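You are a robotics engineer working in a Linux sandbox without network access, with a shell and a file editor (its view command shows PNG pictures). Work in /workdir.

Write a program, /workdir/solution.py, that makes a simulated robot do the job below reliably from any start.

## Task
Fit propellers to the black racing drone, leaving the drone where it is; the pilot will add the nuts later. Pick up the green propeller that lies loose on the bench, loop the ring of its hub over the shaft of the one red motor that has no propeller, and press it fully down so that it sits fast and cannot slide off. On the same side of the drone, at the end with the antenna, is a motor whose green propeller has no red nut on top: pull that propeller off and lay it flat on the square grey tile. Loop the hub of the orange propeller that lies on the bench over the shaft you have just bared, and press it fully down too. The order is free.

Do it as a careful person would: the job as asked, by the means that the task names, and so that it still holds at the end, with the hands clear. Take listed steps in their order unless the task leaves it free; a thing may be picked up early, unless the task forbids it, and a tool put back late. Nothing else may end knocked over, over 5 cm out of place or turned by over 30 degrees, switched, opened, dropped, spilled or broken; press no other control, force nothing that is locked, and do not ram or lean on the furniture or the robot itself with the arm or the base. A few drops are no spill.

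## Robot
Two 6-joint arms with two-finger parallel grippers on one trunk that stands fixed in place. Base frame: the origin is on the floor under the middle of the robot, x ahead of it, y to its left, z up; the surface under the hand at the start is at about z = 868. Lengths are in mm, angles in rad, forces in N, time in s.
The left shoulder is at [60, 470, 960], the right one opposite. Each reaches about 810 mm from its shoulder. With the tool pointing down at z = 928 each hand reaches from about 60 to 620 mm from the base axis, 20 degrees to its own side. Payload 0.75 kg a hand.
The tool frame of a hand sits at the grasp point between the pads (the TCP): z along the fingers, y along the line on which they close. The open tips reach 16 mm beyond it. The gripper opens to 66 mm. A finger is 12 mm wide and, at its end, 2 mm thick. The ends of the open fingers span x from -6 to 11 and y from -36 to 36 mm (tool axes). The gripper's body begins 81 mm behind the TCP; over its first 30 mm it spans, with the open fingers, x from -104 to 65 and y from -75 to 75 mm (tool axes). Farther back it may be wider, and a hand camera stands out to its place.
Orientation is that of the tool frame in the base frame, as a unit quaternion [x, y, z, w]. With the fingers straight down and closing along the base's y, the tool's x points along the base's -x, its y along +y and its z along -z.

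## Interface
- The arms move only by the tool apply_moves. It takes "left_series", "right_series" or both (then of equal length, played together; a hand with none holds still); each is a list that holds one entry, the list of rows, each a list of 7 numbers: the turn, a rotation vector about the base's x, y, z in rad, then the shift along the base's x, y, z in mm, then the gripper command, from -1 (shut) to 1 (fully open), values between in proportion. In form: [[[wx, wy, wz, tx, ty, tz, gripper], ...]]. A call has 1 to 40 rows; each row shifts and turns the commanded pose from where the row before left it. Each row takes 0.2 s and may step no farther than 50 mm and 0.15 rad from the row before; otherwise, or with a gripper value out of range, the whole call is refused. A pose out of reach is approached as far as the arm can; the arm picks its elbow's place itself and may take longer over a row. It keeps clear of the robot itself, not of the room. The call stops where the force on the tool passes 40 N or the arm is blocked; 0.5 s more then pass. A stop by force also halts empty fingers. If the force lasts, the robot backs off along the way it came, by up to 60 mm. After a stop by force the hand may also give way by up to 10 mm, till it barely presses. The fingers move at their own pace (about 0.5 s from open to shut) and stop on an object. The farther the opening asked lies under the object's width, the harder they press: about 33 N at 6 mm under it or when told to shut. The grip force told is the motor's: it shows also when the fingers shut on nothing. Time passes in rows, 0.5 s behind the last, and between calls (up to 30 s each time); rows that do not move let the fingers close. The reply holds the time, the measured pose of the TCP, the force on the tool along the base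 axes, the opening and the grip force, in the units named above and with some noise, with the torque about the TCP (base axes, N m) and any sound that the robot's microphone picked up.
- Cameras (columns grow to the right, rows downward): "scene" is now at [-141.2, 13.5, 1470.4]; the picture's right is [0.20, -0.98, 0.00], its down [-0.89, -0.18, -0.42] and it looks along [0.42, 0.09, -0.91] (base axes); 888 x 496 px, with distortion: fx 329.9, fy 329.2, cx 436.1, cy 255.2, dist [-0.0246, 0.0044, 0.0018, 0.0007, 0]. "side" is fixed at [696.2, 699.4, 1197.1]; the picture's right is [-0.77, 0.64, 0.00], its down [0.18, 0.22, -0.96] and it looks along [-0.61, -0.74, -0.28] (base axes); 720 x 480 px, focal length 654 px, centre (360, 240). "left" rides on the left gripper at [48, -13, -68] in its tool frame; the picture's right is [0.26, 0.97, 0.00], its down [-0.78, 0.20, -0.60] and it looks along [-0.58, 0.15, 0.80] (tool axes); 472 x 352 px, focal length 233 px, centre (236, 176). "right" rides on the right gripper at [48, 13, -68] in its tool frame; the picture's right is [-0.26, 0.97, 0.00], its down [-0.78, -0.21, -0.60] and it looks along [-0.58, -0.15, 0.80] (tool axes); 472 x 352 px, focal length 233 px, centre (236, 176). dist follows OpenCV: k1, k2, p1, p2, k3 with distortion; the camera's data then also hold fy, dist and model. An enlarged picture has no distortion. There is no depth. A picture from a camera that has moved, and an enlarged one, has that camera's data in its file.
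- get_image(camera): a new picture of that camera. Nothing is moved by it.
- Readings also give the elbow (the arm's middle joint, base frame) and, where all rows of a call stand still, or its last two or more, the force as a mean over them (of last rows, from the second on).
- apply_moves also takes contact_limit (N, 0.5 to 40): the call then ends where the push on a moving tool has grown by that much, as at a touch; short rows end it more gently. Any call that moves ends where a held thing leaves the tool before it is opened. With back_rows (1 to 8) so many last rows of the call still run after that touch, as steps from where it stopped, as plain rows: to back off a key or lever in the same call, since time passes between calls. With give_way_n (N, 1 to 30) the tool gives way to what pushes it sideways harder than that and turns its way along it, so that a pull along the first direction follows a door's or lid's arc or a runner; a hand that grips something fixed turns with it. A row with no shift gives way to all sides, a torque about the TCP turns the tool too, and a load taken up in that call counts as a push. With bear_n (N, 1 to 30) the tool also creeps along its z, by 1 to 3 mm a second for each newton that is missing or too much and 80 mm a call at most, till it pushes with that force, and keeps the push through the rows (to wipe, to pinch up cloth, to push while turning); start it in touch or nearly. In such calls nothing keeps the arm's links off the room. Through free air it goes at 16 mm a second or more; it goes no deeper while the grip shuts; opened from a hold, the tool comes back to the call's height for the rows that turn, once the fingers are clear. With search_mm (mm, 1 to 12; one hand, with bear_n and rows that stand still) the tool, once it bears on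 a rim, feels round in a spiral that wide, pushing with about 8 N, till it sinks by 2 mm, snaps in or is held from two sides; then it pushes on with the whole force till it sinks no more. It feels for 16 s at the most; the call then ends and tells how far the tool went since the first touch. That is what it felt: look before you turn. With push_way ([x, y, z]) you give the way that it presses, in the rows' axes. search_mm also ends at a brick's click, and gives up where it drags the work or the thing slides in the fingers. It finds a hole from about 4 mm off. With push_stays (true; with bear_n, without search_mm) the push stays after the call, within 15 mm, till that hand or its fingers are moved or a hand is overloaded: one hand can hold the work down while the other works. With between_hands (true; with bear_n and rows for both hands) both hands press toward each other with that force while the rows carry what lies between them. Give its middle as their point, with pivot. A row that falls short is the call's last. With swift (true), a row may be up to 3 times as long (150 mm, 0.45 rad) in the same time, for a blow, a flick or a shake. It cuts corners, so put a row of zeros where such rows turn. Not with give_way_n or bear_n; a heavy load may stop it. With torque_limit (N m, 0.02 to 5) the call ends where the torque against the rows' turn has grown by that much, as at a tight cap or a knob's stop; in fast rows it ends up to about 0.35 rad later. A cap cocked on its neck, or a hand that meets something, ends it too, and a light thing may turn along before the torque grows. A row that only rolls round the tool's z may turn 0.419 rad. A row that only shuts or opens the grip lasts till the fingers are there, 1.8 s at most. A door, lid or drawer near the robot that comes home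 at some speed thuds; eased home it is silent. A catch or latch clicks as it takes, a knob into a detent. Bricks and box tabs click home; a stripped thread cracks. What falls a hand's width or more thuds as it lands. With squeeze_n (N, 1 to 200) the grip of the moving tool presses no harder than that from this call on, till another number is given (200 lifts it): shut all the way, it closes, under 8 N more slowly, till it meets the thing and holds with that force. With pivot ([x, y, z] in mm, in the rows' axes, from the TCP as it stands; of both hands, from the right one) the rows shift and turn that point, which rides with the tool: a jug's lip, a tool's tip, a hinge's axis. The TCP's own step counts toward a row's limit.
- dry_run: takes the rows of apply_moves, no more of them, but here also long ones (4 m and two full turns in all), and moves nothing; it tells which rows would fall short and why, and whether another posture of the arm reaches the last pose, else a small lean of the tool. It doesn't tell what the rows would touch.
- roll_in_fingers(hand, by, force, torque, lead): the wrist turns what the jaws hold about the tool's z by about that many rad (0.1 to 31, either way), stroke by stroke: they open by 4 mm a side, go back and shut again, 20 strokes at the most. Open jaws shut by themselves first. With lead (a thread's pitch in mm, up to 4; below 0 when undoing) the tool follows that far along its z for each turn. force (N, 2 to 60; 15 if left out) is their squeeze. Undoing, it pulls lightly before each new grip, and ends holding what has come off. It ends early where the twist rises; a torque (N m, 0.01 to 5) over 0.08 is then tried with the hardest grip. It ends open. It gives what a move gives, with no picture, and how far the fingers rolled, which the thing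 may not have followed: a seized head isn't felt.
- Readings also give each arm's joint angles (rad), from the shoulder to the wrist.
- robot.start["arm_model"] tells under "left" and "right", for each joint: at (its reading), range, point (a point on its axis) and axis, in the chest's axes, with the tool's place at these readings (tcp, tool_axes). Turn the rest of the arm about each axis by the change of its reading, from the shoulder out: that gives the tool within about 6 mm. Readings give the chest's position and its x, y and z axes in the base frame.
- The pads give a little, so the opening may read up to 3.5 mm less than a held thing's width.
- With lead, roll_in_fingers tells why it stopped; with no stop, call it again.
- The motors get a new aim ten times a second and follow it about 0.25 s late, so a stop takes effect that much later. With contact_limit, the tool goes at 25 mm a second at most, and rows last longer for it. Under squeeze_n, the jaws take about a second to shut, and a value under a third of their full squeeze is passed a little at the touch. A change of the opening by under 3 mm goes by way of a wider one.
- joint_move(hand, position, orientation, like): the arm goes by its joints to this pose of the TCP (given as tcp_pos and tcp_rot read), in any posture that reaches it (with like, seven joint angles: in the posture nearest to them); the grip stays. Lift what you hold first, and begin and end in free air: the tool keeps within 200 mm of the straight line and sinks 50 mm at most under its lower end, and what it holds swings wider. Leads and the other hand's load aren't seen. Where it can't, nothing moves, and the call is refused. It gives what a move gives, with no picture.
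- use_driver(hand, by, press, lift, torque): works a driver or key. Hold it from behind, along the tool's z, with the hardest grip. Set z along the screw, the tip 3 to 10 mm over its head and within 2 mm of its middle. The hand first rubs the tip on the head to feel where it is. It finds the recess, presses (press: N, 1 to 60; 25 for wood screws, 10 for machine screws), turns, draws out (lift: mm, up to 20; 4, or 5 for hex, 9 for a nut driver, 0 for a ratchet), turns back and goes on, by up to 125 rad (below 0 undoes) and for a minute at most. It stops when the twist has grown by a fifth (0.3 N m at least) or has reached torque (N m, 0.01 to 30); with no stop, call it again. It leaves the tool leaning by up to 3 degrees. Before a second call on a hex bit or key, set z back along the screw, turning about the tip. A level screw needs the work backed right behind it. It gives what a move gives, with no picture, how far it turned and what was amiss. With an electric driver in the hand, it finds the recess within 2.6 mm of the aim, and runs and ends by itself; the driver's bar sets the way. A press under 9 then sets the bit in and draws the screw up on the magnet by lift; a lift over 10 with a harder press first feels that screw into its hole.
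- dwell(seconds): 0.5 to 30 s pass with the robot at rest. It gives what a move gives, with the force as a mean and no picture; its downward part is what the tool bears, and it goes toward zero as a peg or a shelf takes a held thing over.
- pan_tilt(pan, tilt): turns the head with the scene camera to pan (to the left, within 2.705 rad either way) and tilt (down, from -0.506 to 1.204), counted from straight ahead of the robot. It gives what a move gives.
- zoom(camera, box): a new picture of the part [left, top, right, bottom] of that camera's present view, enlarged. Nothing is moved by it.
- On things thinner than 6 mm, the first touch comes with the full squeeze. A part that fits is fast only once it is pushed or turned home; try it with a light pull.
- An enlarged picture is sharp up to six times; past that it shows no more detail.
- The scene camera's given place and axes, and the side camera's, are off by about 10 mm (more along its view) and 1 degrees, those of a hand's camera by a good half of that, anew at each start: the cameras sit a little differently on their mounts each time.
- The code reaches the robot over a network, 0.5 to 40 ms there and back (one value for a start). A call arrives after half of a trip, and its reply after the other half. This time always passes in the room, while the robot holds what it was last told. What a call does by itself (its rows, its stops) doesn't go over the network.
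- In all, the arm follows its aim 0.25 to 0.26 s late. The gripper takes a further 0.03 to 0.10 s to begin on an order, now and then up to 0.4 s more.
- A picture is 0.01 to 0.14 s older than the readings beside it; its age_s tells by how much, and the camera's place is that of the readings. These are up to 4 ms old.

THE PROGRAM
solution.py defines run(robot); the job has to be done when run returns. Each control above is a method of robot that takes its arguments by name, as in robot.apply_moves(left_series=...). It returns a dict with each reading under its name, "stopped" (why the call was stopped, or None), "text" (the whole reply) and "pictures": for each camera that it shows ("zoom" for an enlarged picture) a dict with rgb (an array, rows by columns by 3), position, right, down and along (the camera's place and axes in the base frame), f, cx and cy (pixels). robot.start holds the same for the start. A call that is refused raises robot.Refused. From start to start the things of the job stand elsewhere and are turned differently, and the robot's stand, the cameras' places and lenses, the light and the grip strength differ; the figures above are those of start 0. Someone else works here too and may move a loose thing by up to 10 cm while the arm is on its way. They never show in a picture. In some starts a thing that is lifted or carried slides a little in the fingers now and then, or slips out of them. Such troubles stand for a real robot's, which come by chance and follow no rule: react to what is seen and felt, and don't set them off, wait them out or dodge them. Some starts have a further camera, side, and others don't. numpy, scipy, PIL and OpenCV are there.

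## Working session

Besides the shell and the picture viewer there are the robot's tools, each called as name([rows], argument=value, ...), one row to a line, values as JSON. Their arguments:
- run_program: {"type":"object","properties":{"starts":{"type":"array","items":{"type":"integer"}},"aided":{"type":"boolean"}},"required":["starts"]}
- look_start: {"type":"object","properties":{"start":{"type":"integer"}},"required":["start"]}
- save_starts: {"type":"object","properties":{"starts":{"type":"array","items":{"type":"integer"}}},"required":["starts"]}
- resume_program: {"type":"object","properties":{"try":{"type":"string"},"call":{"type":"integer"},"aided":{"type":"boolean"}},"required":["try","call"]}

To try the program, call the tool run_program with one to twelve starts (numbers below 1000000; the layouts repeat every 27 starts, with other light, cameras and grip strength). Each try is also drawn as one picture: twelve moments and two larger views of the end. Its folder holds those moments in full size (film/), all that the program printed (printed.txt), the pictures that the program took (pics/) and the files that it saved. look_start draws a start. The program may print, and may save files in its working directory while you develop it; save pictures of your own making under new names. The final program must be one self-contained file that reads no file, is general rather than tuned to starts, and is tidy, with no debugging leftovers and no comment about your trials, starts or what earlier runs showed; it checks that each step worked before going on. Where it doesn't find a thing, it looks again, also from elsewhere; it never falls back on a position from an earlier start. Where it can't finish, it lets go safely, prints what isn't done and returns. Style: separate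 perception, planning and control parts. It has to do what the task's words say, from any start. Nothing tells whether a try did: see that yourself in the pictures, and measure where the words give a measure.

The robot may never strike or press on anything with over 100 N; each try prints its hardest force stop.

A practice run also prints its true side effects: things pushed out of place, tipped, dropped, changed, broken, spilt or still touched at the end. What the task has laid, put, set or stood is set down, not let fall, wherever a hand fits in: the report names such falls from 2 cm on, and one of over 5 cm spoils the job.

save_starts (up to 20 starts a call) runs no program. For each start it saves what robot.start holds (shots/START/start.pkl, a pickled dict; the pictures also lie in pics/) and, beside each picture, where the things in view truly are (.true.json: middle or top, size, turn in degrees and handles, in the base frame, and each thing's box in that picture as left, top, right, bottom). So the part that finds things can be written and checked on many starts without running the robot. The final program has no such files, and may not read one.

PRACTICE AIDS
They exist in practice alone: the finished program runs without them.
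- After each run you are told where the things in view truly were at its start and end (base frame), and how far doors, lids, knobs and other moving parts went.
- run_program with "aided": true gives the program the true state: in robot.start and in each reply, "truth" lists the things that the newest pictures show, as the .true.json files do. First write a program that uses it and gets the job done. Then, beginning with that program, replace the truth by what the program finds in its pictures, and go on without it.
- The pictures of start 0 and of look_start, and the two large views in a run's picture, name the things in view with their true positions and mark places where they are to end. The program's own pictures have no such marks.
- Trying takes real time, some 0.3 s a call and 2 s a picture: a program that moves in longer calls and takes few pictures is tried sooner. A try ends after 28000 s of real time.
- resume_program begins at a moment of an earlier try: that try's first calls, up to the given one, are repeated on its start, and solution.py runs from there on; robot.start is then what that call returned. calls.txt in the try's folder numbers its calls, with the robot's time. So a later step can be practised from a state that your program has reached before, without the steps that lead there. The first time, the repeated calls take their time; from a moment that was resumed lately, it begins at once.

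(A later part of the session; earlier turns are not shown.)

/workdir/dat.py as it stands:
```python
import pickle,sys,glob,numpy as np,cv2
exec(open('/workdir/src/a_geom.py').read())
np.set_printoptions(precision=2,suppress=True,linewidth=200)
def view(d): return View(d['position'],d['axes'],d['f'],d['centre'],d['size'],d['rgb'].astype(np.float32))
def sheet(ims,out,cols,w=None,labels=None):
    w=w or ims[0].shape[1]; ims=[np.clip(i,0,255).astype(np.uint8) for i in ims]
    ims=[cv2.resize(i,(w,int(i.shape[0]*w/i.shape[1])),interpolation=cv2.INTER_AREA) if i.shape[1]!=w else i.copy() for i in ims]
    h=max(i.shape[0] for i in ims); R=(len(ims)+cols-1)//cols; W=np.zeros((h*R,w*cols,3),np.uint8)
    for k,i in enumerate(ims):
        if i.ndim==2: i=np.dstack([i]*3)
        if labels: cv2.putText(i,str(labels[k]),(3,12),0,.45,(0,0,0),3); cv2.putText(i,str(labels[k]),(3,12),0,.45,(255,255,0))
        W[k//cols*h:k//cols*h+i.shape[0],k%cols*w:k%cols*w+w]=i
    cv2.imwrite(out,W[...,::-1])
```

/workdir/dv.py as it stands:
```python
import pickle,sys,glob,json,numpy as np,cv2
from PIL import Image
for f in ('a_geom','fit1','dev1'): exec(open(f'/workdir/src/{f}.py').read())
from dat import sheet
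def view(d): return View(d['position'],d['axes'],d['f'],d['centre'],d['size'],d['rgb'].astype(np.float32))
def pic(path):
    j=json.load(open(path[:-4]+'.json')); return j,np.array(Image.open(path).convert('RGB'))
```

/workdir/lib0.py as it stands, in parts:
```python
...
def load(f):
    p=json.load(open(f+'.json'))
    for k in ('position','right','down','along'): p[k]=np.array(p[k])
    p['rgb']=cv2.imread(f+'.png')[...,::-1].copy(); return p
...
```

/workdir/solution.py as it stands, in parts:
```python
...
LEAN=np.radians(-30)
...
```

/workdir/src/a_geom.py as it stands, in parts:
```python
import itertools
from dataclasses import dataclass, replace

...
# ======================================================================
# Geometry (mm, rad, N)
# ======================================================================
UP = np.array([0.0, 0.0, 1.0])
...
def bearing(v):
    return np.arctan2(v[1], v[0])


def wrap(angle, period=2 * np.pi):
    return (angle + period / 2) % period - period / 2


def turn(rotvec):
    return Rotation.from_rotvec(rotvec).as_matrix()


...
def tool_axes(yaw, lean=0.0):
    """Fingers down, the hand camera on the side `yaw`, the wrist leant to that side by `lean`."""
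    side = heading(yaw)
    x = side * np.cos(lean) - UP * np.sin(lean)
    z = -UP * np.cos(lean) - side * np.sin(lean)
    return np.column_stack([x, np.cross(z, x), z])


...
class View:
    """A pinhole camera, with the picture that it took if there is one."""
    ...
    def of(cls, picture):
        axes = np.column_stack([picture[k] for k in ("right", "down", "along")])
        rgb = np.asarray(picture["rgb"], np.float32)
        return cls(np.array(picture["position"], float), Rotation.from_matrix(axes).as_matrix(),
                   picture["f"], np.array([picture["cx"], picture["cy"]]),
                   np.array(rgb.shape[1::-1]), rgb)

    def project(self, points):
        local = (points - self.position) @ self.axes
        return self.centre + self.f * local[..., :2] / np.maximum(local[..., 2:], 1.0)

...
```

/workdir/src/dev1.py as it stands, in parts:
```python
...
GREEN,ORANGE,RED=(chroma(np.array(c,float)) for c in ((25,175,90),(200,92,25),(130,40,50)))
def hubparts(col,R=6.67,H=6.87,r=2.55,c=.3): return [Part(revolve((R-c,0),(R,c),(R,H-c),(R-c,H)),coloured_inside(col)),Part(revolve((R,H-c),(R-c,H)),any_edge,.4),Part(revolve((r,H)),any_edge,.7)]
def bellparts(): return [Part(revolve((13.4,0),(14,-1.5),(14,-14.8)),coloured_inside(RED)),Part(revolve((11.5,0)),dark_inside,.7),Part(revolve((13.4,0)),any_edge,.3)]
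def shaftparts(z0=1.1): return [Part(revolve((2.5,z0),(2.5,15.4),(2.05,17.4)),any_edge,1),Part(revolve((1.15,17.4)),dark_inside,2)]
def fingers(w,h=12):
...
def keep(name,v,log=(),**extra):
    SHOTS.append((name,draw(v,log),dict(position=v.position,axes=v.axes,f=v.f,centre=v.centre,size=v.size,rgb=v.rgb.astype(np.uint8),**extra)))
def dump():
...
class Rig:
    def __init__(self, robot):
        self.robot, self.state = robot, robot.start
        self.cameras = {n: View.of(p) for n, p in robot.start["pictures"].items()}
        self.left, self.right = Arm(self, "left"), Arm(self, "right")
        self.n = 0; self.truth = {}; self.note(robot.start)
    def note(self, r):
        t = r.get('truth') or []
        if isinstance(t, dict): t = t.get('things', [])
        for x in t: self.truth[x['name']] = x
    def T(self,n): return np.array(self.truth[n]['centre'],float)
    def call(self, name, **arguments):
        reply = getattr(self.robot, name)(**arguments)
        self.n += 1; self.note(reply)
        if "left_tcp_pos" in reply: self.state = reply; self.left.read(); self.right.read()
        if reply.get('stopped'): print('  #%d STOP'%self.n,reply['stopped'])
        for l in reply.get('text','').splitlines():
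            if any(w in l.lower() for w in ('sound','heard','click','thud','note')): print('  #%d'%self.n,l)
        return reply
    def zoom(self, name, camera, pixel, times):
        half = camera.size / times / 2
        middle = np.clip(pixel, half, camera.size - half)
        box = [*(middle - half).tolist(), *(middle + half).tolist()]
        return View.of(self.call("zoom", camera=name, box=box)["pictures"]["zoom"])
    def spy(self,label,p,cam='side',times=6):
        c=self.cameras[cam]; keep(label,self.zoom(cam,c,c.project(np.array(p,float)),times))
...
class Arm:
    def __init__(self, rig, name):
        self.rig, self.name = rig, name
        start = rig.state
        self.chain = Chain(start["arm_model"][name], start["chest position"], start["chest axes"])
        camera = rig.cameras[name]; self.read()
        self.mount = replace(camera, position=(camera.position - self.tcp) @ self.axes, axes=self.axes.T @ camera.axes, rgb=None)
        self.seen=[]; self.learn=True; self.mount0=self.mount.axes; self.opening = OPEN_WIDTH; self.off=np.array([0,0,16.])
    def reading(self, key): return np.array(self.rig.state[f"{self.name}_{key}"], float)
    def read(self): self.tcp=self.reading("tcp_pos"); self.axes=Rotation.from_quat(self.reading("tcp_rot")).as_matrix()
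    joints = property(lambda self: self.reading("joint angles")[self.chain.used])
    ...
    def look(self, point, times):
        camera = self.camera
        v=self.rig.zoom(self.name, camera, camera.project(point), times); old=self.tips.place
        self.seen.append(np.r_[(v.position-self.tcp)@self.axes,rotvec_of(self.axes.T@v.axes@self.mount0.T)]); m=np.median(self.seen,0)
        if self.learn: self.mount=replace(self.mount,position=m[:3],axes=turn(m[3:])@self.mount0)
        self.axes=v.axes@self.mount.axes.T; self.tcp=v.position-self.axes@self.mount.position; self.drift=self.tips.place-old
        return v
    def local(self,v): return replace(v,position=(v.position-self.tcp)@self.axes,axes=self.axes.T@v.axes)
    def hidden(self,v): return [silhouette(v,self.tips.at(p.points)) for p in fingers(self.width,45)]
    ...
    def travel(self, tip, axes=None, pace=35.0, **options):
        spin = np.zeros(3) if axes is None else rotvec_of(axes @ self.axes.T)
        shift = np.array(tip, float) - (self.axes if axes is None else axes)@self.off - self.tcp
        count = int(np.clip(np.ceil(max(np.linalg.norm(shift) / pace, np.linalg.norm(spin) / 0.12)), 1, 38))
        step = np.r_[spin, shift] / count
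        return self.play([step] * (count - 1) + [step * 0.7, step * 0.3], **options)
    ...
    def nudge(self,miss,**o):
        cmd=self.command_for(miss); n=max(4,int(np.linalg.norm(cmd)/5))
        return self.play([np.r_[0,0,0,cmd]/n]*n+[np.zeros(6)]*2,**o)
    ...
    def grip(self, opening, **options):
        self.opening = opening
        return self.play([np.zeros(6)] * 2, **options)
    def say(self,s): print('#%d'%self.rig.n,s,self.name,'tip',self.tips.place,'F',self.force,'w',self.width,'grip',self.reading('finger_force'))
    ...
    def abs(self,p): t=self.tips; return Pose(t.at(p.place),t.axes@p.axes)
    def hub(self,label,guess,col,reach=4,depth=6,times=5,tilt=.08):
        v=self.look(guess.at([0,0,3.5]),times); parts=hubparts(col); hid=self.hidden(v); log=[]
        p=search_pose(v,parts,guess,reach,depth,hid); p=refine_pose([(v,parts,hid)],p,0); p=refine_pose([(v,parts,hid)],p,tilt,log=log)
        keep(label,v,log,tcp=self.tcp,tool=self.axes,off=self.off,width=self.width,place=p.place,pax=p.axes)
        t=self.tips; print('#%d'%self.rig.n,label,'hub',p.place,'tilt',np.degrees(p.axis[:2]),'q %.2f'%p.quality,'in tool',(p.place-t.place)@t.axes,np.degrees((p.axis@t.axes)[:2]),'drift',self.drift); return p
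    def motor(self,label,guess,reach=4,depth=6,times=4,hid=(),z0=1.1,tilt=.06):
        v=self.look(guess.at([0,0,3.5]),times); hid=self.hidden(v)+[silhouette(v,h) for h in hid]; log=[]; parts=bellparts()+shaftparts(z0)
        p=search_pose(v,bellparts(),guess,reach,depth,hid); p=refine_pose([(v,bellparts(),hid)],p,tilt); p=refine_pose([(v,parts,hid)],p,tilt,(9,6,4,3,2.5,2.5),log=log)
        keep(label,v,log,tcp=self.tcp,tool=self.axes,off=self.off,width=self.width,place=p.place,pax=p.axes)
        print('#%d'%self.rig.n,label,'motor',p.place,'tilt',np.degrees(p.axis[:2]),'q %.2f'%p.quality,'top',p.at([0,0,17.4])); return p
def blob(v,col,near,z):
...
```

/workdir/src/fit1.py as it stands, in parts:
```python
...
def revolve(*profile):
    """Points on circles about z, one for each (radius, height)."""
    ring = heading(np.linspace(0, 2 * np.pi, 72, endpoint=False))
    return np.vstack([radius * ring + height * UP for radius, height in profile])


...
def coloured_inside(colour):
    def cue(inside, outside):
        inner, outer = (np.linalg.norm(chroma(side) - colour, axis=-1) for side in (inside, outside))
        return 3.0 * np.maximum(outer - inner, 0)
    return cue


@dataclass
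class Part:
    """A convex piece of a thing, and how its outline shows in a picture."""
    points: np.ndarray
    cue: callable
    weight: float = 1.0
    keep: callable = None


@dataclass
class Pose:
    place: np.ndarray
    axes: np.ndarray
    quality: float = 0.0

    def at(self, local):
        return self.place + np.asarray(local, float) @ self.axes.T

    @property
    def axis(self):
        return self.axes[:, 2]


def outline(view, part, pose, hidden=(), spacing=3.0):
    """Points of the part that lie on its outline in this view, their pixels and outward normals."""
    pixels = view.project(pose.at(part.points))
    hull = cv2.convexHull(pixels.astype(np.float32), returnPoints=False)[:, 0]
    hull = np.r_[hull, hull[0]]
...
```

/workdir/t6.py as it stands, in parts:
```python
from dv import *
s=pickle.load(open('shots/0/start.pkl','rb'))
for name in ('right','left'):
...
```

View /workdir/runs/020_start0/sheet0.jpg

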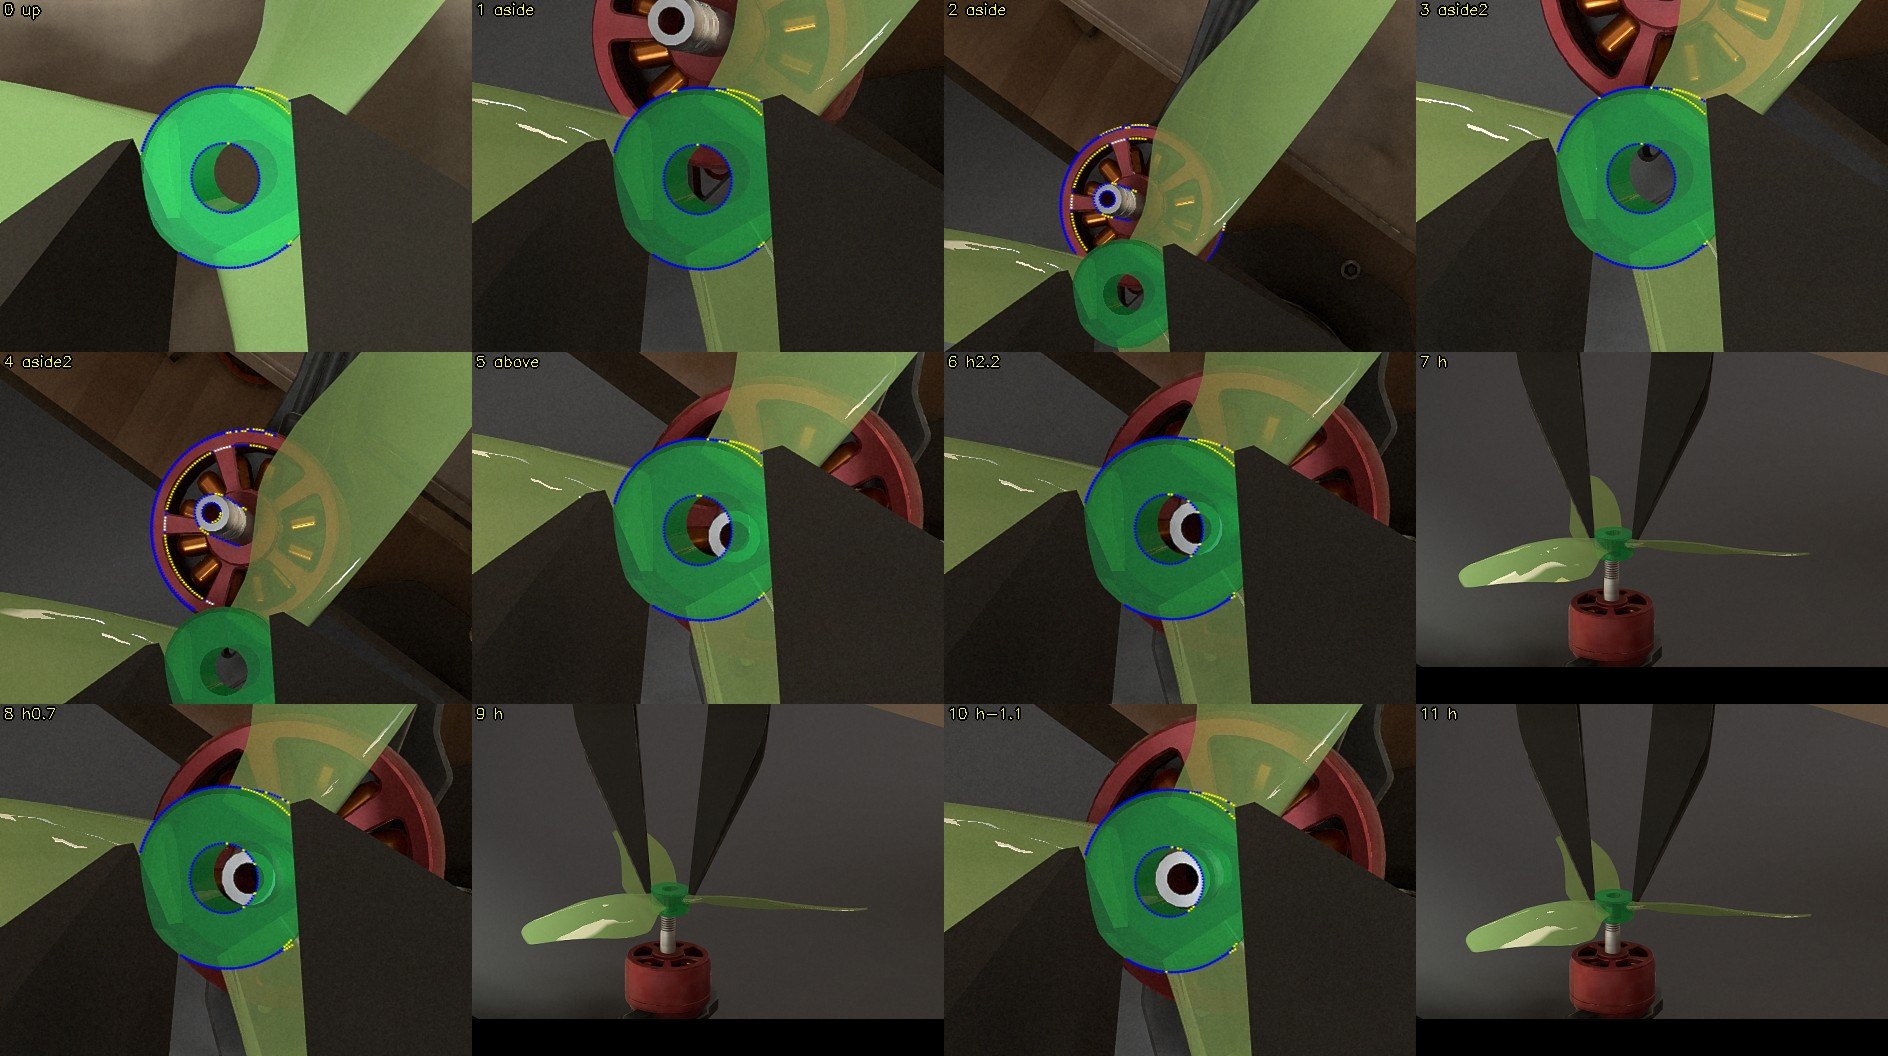

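```bash
cd /workdir && python3 - <<'EOF'
s=open('src/dev1.py').read()
s=s.replace("def bellparts(): return [Part(revolve((13.4,0),(14,-1.5),(14,-14.8)),coloured_inside(RED)),Part(revolve((11.5,0)),dark_inside,.7),Part(revolve((13.4,0)),any_edge,.3)]","MS=.977\ndef bellparts(): return [Part(MS*revolve((13.4,0),(14,-1.5),(14,-14.8)),coloured_inside(RED)),Part(MS*revolve((11.5,0)),dark_inside,.7),Part(MS*revolve((13.4,0)),any_edge,.3)]")
s=s.replace("[Part(revolve((2.5,z0),(2.5,15.4),(2.05,17.4)),any_edge,1),Part(revolve((1.15,17.4)),dark_inside,2)]","[Part(MS*revolve((2.5,z0),(2.5,15.4),(2.05,17.4)),any_edge,1),Part(MS*revolve((1.15,17.4)),dark_inside,2)]").replace("p.at([0,0,17.4])","p.at([0,0,17.0])")
s=s.replace("""        self.robot, self.state = robot, robot.start
        self.cameras = {n: View.of(p) for n, p in robot.start["pictures"].items()}
""","""        self.robot, self.state = robot, robot.start
        pics=dict(robot.start["pictures"])
        if 'left' not in pics or 'right' not in pics:
            print('resumed',[k for k in robot.start]); self.state=dict(robot.dwell(seconds=.5)); self.state['arm_model']=robot.start.get('arm_model') or MODEL
            for n in ('left','right','scene','side'):
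                try: pics[n]=robot.get_image(camera=n)['pictures'][n]
                except Exception as e: print(e)
        self.cameras = {n: View.of(p) for n, p in pics.items()}
""")
s=s.replace("""    def read(self): self.tcp=self.reading("tcp_pos");""","""    bias=np.zeros(3)
    def read(self): self.tcp=self.reading("tcp_pos")+self.bias;""")
s=s.replace("self.drift=self.tips.place-old\n","self.drift=self.tips.place-old\n        if not self.learn: self.bias=self.tcp-self.reading('tcp_pos')\n")
import pickle
s+="MODEL=%r\n"%pickle.load(open('shots/0/start.pkl','rb'))['arm_model']
open('src/dev1.py','w').write(s)
s=open('src/exp4.py').read()
open('src/com.py','w').write(s[:s.index('def job')])
EOF
head -1 runs/020_start0/printed.txt
cat > src/exp7.py <<'EOF'
def job(rig):
    L,R=rig.left,rig.right; R.off=np.array([2.1,-7.75,5.59]); R.opening=9; R.learn=False
    rel=Pose(np.array([-1.74,.22,3.3]),R.axes.T)
    def see(label):
        nonlocal rel
        h=R.hub(label,R.abs(rel),GREEN,3,3,tilt=.1); rel=R.rel(h); rig.spy(label,rig.T('front left motor')+[0,0,15]); R.say(label)
        print('      truth prop',rig.T('front left propeller'),'motor',rig.T('front left motor'),'RR',rig.T('rear right motor')); return h
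    h0=see('start')
    for z in (3,6,9,11,13,15):
        R.nudge(h0.place-[0,0,z]-R.abs(rel).place); see('d%d'%z)
    R.grip(17); R.nudge(3*UP); rig.spy('open',rig.T('front left motor')+[0,0,15]); print('      truth prop',rig.T('front left propeller'),'motor',rig.T('front left motor'))
EOF
cat src/a_geom.py src/fit1.py src/dev1.py src/com.py src/exp7.py > solution.py
```

```text
right fingers [ 2.48 -7.92  5.41] [ 2.11 -7.83  5.6 ] 0.7649378710956665 66.1 17.9
```

resume_program(try="020_start0", call=86, aided=true)

```text
start 0: the program ran to its end; ended at 160 s after 28 calls; force stops 0; side effects: none; picture: runs/021_start0/film.png
truly, at the start (base frame, mm): front left motor middle [183.0, 89.0, 889.0], turned to -0.0 degrees (shut 0.0, open 360.0); rear left propeller middle [310.0, -25.0, 901.0], turned -90.0 degrees; fireproof tile middle [299.0, 375.0, 871.0], turned -90.0 degrees; rear left motor middle [298.0, -30.0, 889.0], turned to -0.0 degrees (shut 0.0, open 360.0); drone antenna middle [404.0, 41.0, 940.0], turned -135.0 degrees; racing drone middle [321.0, 99.0, 887.0], turned -135.0 degrees; drone battery socket middle [396.0, 11.0, 889.0], turned to -0.0 degrees (shut 0.0, open 25.0); front right propeller nut middle [357.0, 244.0, 905.0], turned -85.0 degrees; front right propeller middle [350.0, 255.0, 899.0], turned -85.0 degrees; rear right propeller nut middle [448.0, 112.0, 908.0], turned -90.0 degrees; front right motor middle [345.0, 239.0, 890.0], turned to -0.0 degrees (shut 0.0, open 360.0); rear right propeller middle [447.0, 98.0, 901.0], turned -90.0 degrees; front left propeller middle [305.0, -172.0, 873.0], turned -30.0 degrees; rear right motor middle [448.0, 112.0, 889.0], turned to -0.0 degrees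 (shut 0.0, open 360.0); anticlockwise spare propeller middle [339.0, -285.0, 873.0], turned -90.0 degrees; plywood strip middle [452.0, -133.0, 877.0], turned -117.0 degrees
truly, at the end (base frame, mm): front left motor middle [183.0, 91.0, 889.0], turned to -1.6 degrees (shut 0.0, open 360.0); rear left propeller middle [308.0, -25.0, 901.0], turned -91.0 degrees; fireproof tile middle [299.0, 375.0, 871.0], turned -90.0 degrees; rear left motor middle [297.0, -30.0, 889.0], turned to 0.0 degrees (shut 0.0, open 360.0); front left propeller middle [184.0, 103.0, 901.0], turned 24.0 degrees; wood crumb middle [239.0, -11.0, 851.0], turned -90.0 degrees; racing drone middle [321.0, 99.0, 887.0], turned -136.0 degrees; drone battery socket middle [395.0, 10.0, 889.0], turned to -0.2 degrees (shut 0.0, open 25.0); front right motor middle [348.0, 239.0, 890.0], turned to 0.0 degrees (shut 0.0, open 360.0); front right propeller middle [352.0, 255.0, 899.0], turned -86.0 degrees; front right propeller nut middle [360.0, 243.0, 905.0], turned -86.0 degrees; drone antenna middle [403.0, 39.0, 940.0], turned -136.0 degrees; rear right propeller nut middle [448.0, 110.0, 908.0], turned -91.0 degrees; rear right propeller middle [447.0, 95.0, 901.0], turned -91.0 degrees; rear right motor middle [448.0, 110.0, 889.0], turned to 0.0 degrees (shut 0.0, open 360.0); pencil middle [420.0, 460.0, 872.0], turned -30.0 degrees
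truly, parts that move: front left motor turns from 0 (shut) to 360 (open) degrees: -0 at the start, -1.6 to 2.6 on the way, -1.6 at the end; rear left motor turns from 0 (shut) to 360 (open) degrees: -0 at the start, -0 to -0 on the way, 0 at the end; drone battery socket turns from 0 (shut) to 25 (open) degrees: -0 at the start, -0.2 to -0 on the way, -0.2 at the end; front right motor turns from 0 (shut) to 360 (open) degrees: -0 at the start, -0 to -0 on the way, 0 at the end; rear right motor turns from 0 (shut) to 360 (open) degrees: -0 at the start, -0 to -0 on the way, 0 at the end
me_s', 'left_tcp_pos', 'left_tcp_rot', 'left_wrist_force', 'left_mean force', 'left_wrist_torque', 'left_width', 'left_finger_force', 'left_joint angles', 'left_elbow', 'right_tcp_pos', 'right_tcp_rot', 'right_wrist_force', 'right_mean force', 'right_wrist_torque', 'right_width', 'right_finger_force', 'right_joint angles', 'right_elbow', "right joints allow a turn about the tool's z of", 'chest position', 'chest axes', 'head pan, tilt', 'truth', 'pictures', 'arm_model']
#1 start hub [174.77  91.4  923.94] tilt [0.62 1.39] q 0.82 in tool [-1.52  0.3   3.48] [29.9  -1.22] drift [-0.   0.1  0. ]
#2 start right tip [174.3   91.25 927.71] F [-0.4 -9.4  0.2] w 12.3 grip 16.6
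      truth prop [182. 102. 913.] motor [183.  89. 889.] RR [448. 112. 889.]
#4 d3 hub [174.78  93.14 923.17] tilt [0.6  1.09] q 0.81 in tool [-1.52  0.32  3.45] [30.05 -1.35] drift [-0.06  0.41  0.14]
#5 d3 right tip [174.3   92.98 926.92] F [-1.1  3.4  5.3] w 12.3 grip 16.7
      truth prop [183. 104. 912.] motor [183.  91. 889.] RR [448. 112. 889.]
#7 d6 hub [175.37  91.83 918.53] tilt [0.49 0.64] q 0.75 in tool [-1.51  0.27  3.51] [29.75 -1.15] drift [ 0.02 -0.06  0.2 ]
#8 d6 right tip [174.9   91.61 922.32] F [-0.4  3.6  5. ] w 12.3 grip 16.5
      truth prop [183. 102. 908.] motor [183.  91. 889.] RR [448. 112. 889.]
#10 d9 hub [175.79  91.96 916.02] tilt [0.45 0.14] q 0.72 in tool [-1.53  0.23  3.57] [29.54 -0.99] drift [0.5  0.05 0.22]
#11 d9 right tip [175.34  91.68 919.87] F [-1.   2.   5.9] w 12.3 grip 16.2
      truth prop [183. 102. 905.] motor [184.  91. 889.] RR [448. 112. 889.]
#13 d11 hub [175.03  90.91 913.15] tilt [0.43 0.4 ] q 0.74 in tool [-1.56  0.23  3.59] [29.68 -1.1 ] drift [-0.7  -0.03 -0.32]
#14 d11 right tip [174.58  90.66 917.04] F [ 0.1 -0.2  5.5] w 12.3 grip 16.5
      truth prop [183. 101. 902.] motor [184.  90. 889.] RR [448. 112. 889.]
  #15 heard: snap
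#16 d13 hub [175.01  91.14 911.78] tilt [0.46 0.61] q 0.68 in tool [-1.57  0.25  3.55] [29.89 -1.2 ] drift [ 0.28  0.16 -0.21]
#17 d13 right tip [174.57  90.91 915.64] F [0.9 1.2 5.9] w 12.3 grip 16.2
      truth prop [183. 101. 901.] motor [184.  89. 888.] RR [448. 112. 889.]
#19 d15 hub [174.7   91.83 911.68] tilt [0.46 0.37] q 0.70 in tool [-1.59  0.23  3.56] [29.92 -1.11] drift [-0.26 -0.13  0.19]
#20 d15 right tip [174.28  91.59 915.56] F [ 0.1 -0.7  6.7] w 12.3 grip 16.6
      truth prop [183. 102. 901.] motor [184.  90. 888.] RR [448. 111. 889.]
      truth prop [184. 103. 901.] motor [183.  91. 889.]
```

View /workdir/runs/021_start0/sheet0.jpg

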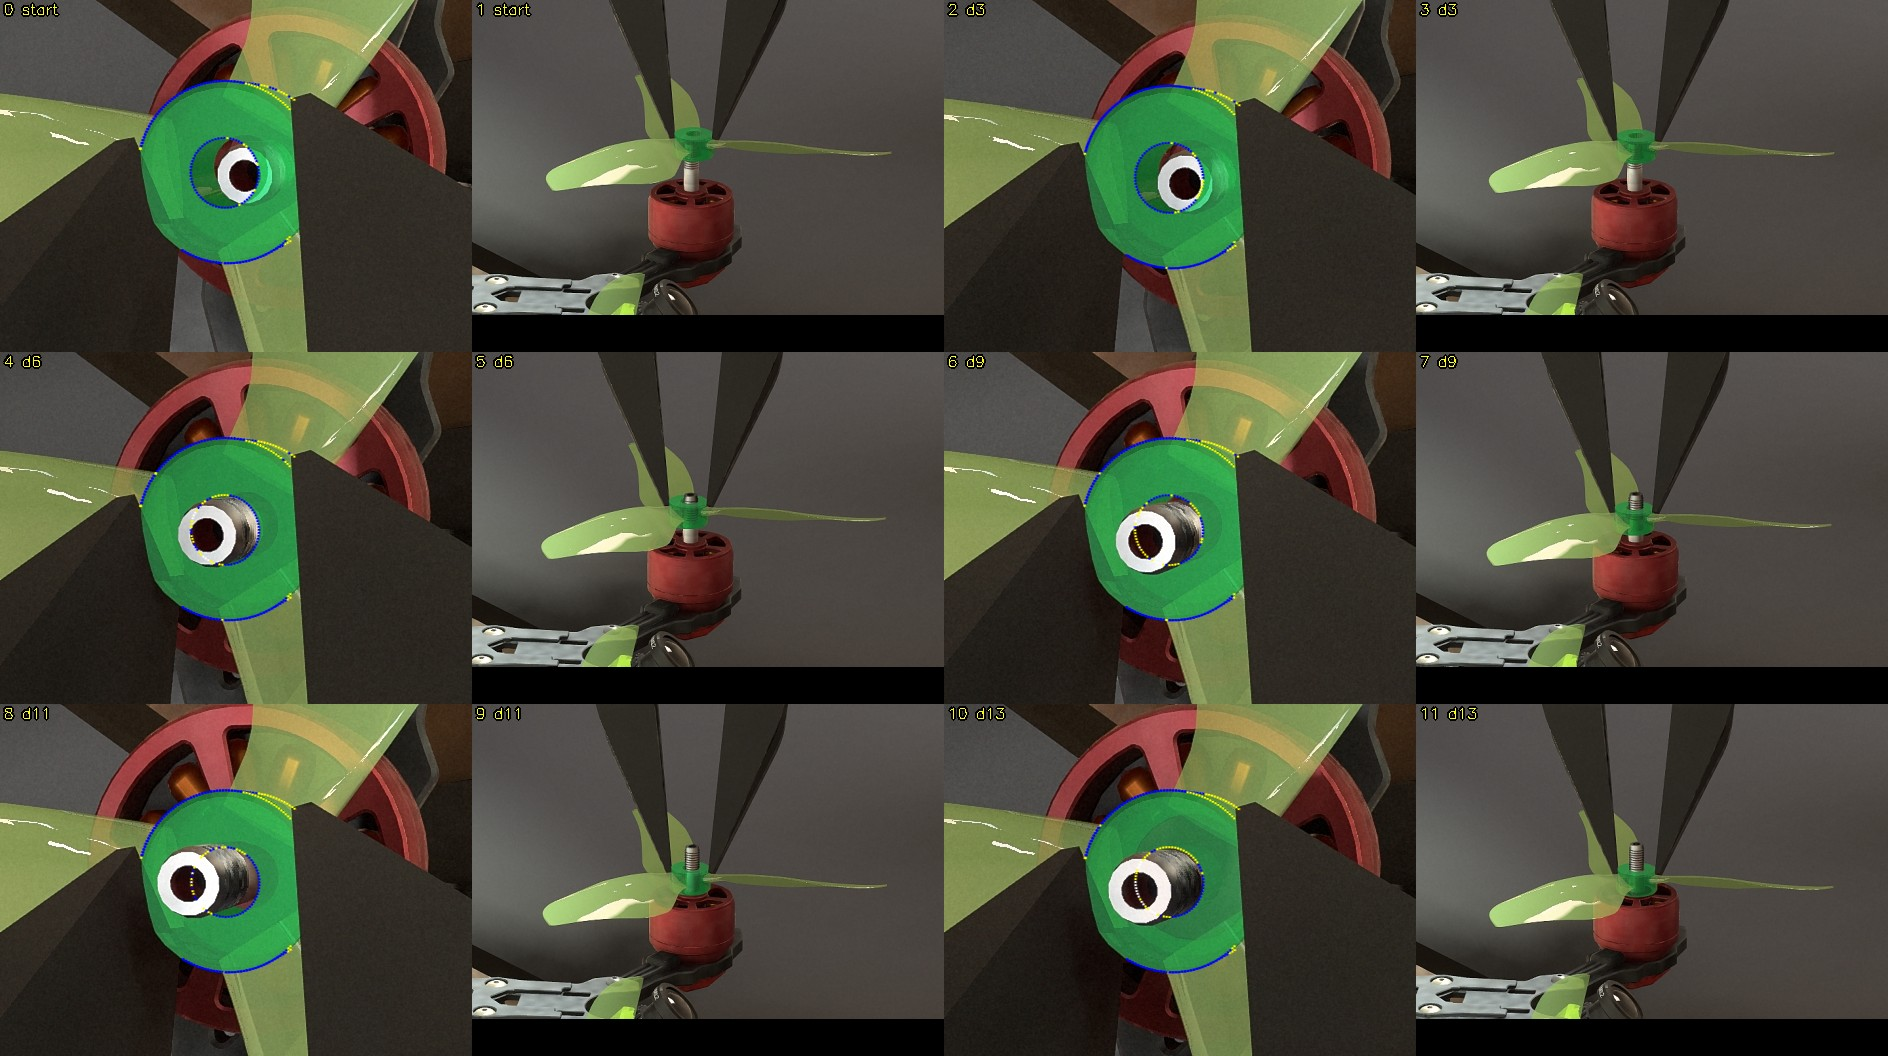

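```bash
cd /workdir && python3 - <<'EOF'
from dv import *
D=pickle.load(open('runs/007_start1/data.pkl','rb'))
sheet([D[k]['rgb'] for k in ('scene','over','drone','tile')],'v/a.png',2)
sheet([D[k]['rgb'] for k in ('ltile_wide','ltile_tips','ltile_far','lrear_wide','lrear_tips','lrear_far','green_wide','orange_wide')],'v/b.png',4)
EOF
```

```text
(no output)
```

View /workdir/v/a.png

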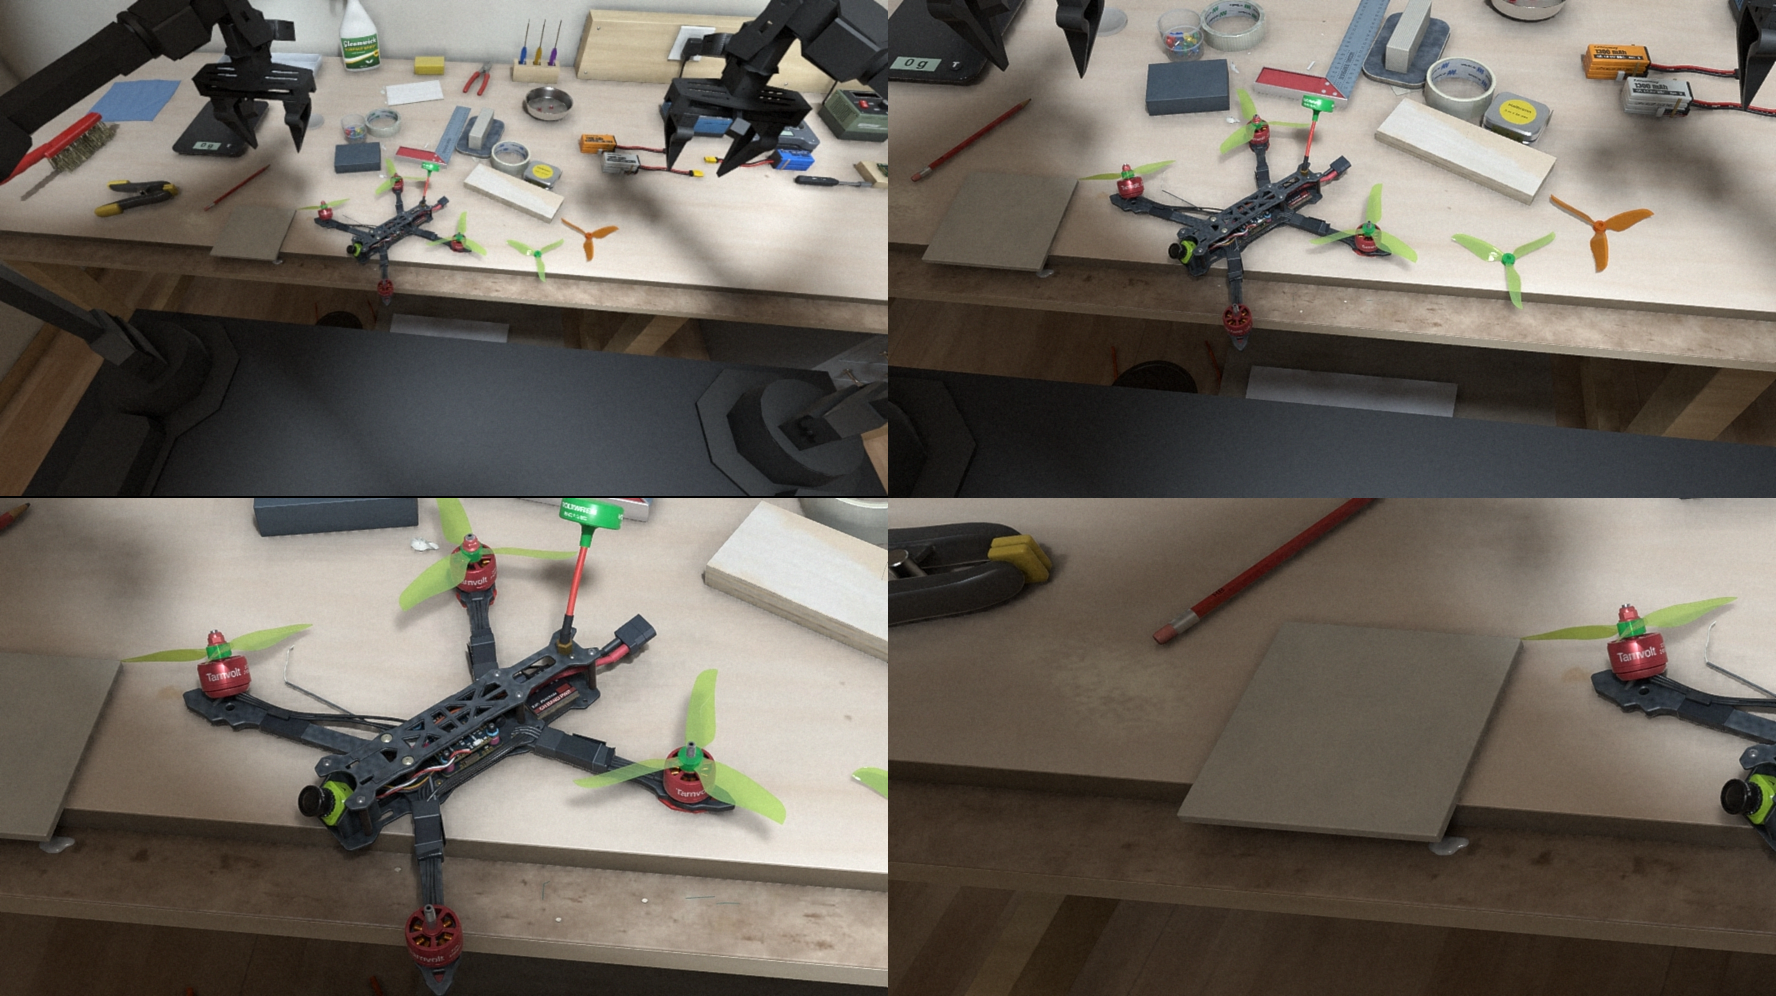

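View /workdir/v/b.png

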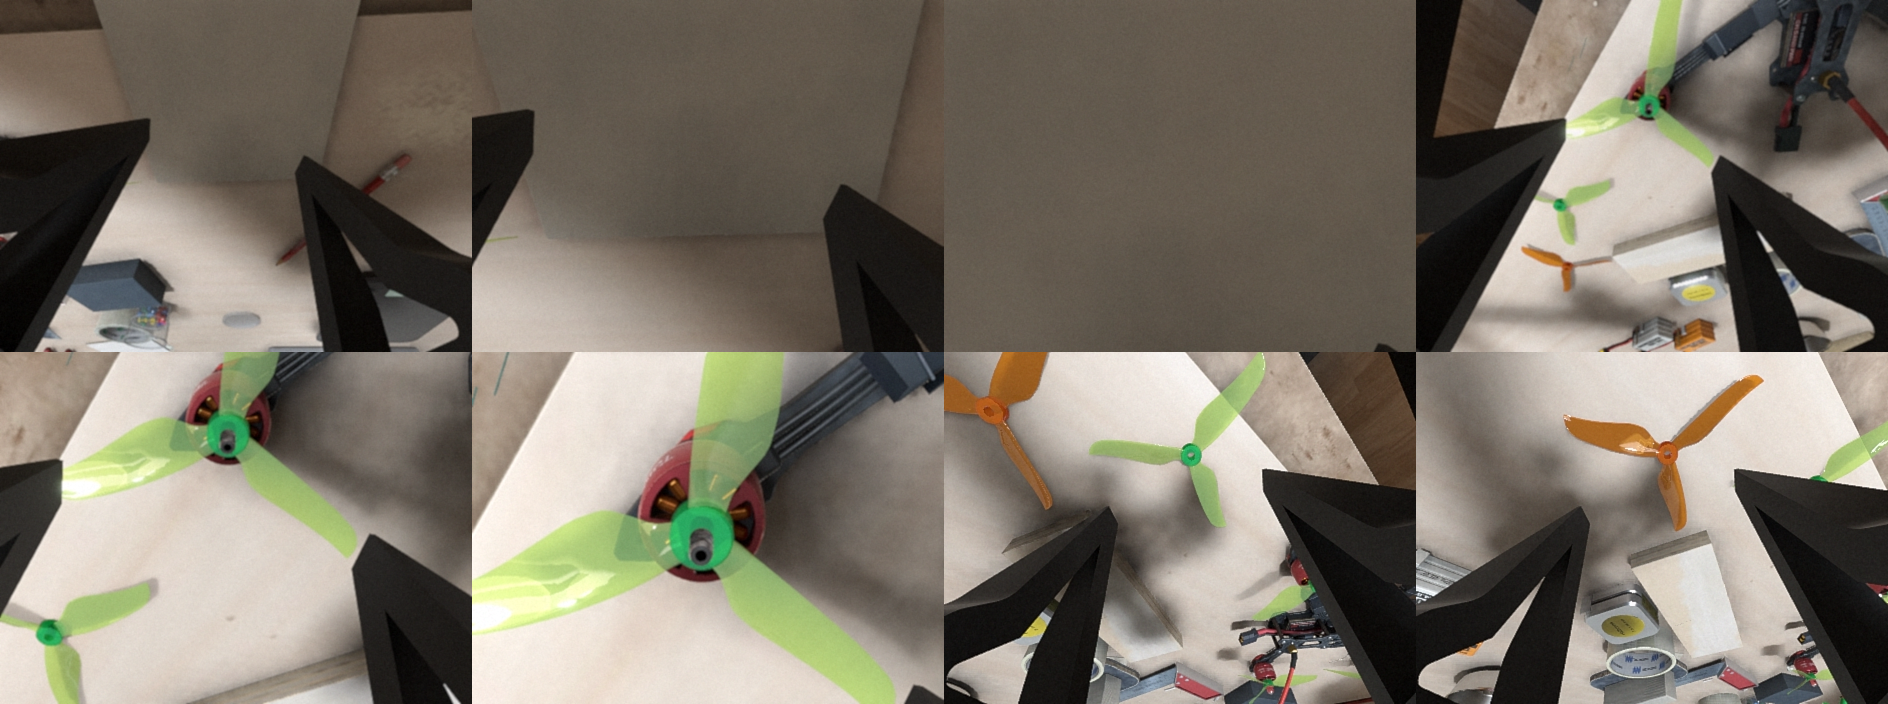

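```bash
cd /workdir && mkdir -p fin && python3 - <<'EOF'
g=open('src/a_geom.py').read()
g=g.replace('''import itertools
from dataclasses''','''"""Fits two propellers to a racing drone and lays the one taken off on the tile.

Lengths are in mm, angles in rad, forces in N.
"""
import re
from dataclasses''').replace("# Geometry (mm, rad, N)","# Geometry")
g=g.replace('''@dataclass
class View:''','''@dataclass
class Pose:
    place: np.ndarray
    axes: np.ndarray
    quality: float = 0.0

    @property
    def axis(self):
        return self.axes[:, 2]

    def at(self, local):
        return self.place + np.asarray(local, float) @ self.axes.T

    def local(self, points):
        return (points - self.place) @ self.axes

    def carry(self, pose):
        """A pose given in this frame, in the base frame."""
        return replace(pose, place=self.at(pose.place), axes=self.axes @ pose.axes)

    def relate(self, pose):
        """A pose given in the base frame, in this frame."""
        return replace(pose, place=self.local(pose.place), axes=self.axes.T @ pose.axes)


@dataclass
class View:''')
open('fin/p1_geom.py','w').write(g)
EOF
cat > src/col2.py <<'EOF'
def yawtravel(R,tip,A):
    def rel(ax,p): return (bearing(ax[:,1])+np.pi/2-bearing(p-R.chain.shoulder))%(2*np.pi)
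    tw=rel(A,tip)-rel(R.axes,R.tcp)+wrap(bearing(tip-R.chain.shoulder)-bearing(R.tcp-R.chain.shoulder))
    if abs(tw)>2: R.travel((R.tips.place+tip)/2*[1,1,0]+[0,0,max(tip[2],R.tips.place[2])],turn(UP*tw/2)@R.axes)
    R.travel(tip,A)
def job(rig):
    L,R=rig.left,rig.right; T={k:np.array(v['centre']) for k,v in rig.truth.items()}
    L.travel([330,300,1120]); R.travel([330,-300,1120]); rig.call('pan_tilt',pan=0.,tilt=.9)
    c=View.of(rig.call('get_image',camera='scene')['pictures']['scene']); rig.cameras['scene']=c
    for n,p,t in (('over',[370,0,868],1.5),('overL',[370,250,868],2.4),('overR',[370,-250,868],2.4)): keep(n,rig.zoom('scene',c,c.project(np.array(p,float)),t))
    T={k:np.array(v['centre']) for k,v in rig.truth.items()}
    for n,t in (('front left motor',6),('rear left motor',6),('rear right motor',6),('front left propeller',6),('anticlockwise spare propeller',6)): keep(n,rig.zoom('scene',c,c.project(T[n]),t))
    p=T['fireproof tile']; A=tool_axes(bearing(p-L.chain.shoulder)+.6,LEAN); yawtravel(L,p+[0,0,105],A); keep('ltile',L.look(p,1.05),tcp=L.tcp,tool=L.axes,width=L.width)
    p=T['front left propeller']; A=tool_axes(bearing(p-R.chain.shoulder)-.8,LEAN); yawtravel(R,p+[0,0,120],A); keep('rprop',R.look(p,1.05),tcp=R.tcp,tool=R.axes,width=R.width)
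    pickle.dump({k:np.array(v['centre']) for k,v in rig.truth.items()},open('truth.pkl','wb')); pickle.dump(T,open('truth0.pkl','wb'))
EOF
cat src/a_geom.py src/fit1.py src/dev1.py src/com.py src/col2.py > solution.py
```

```text
(no output)
```

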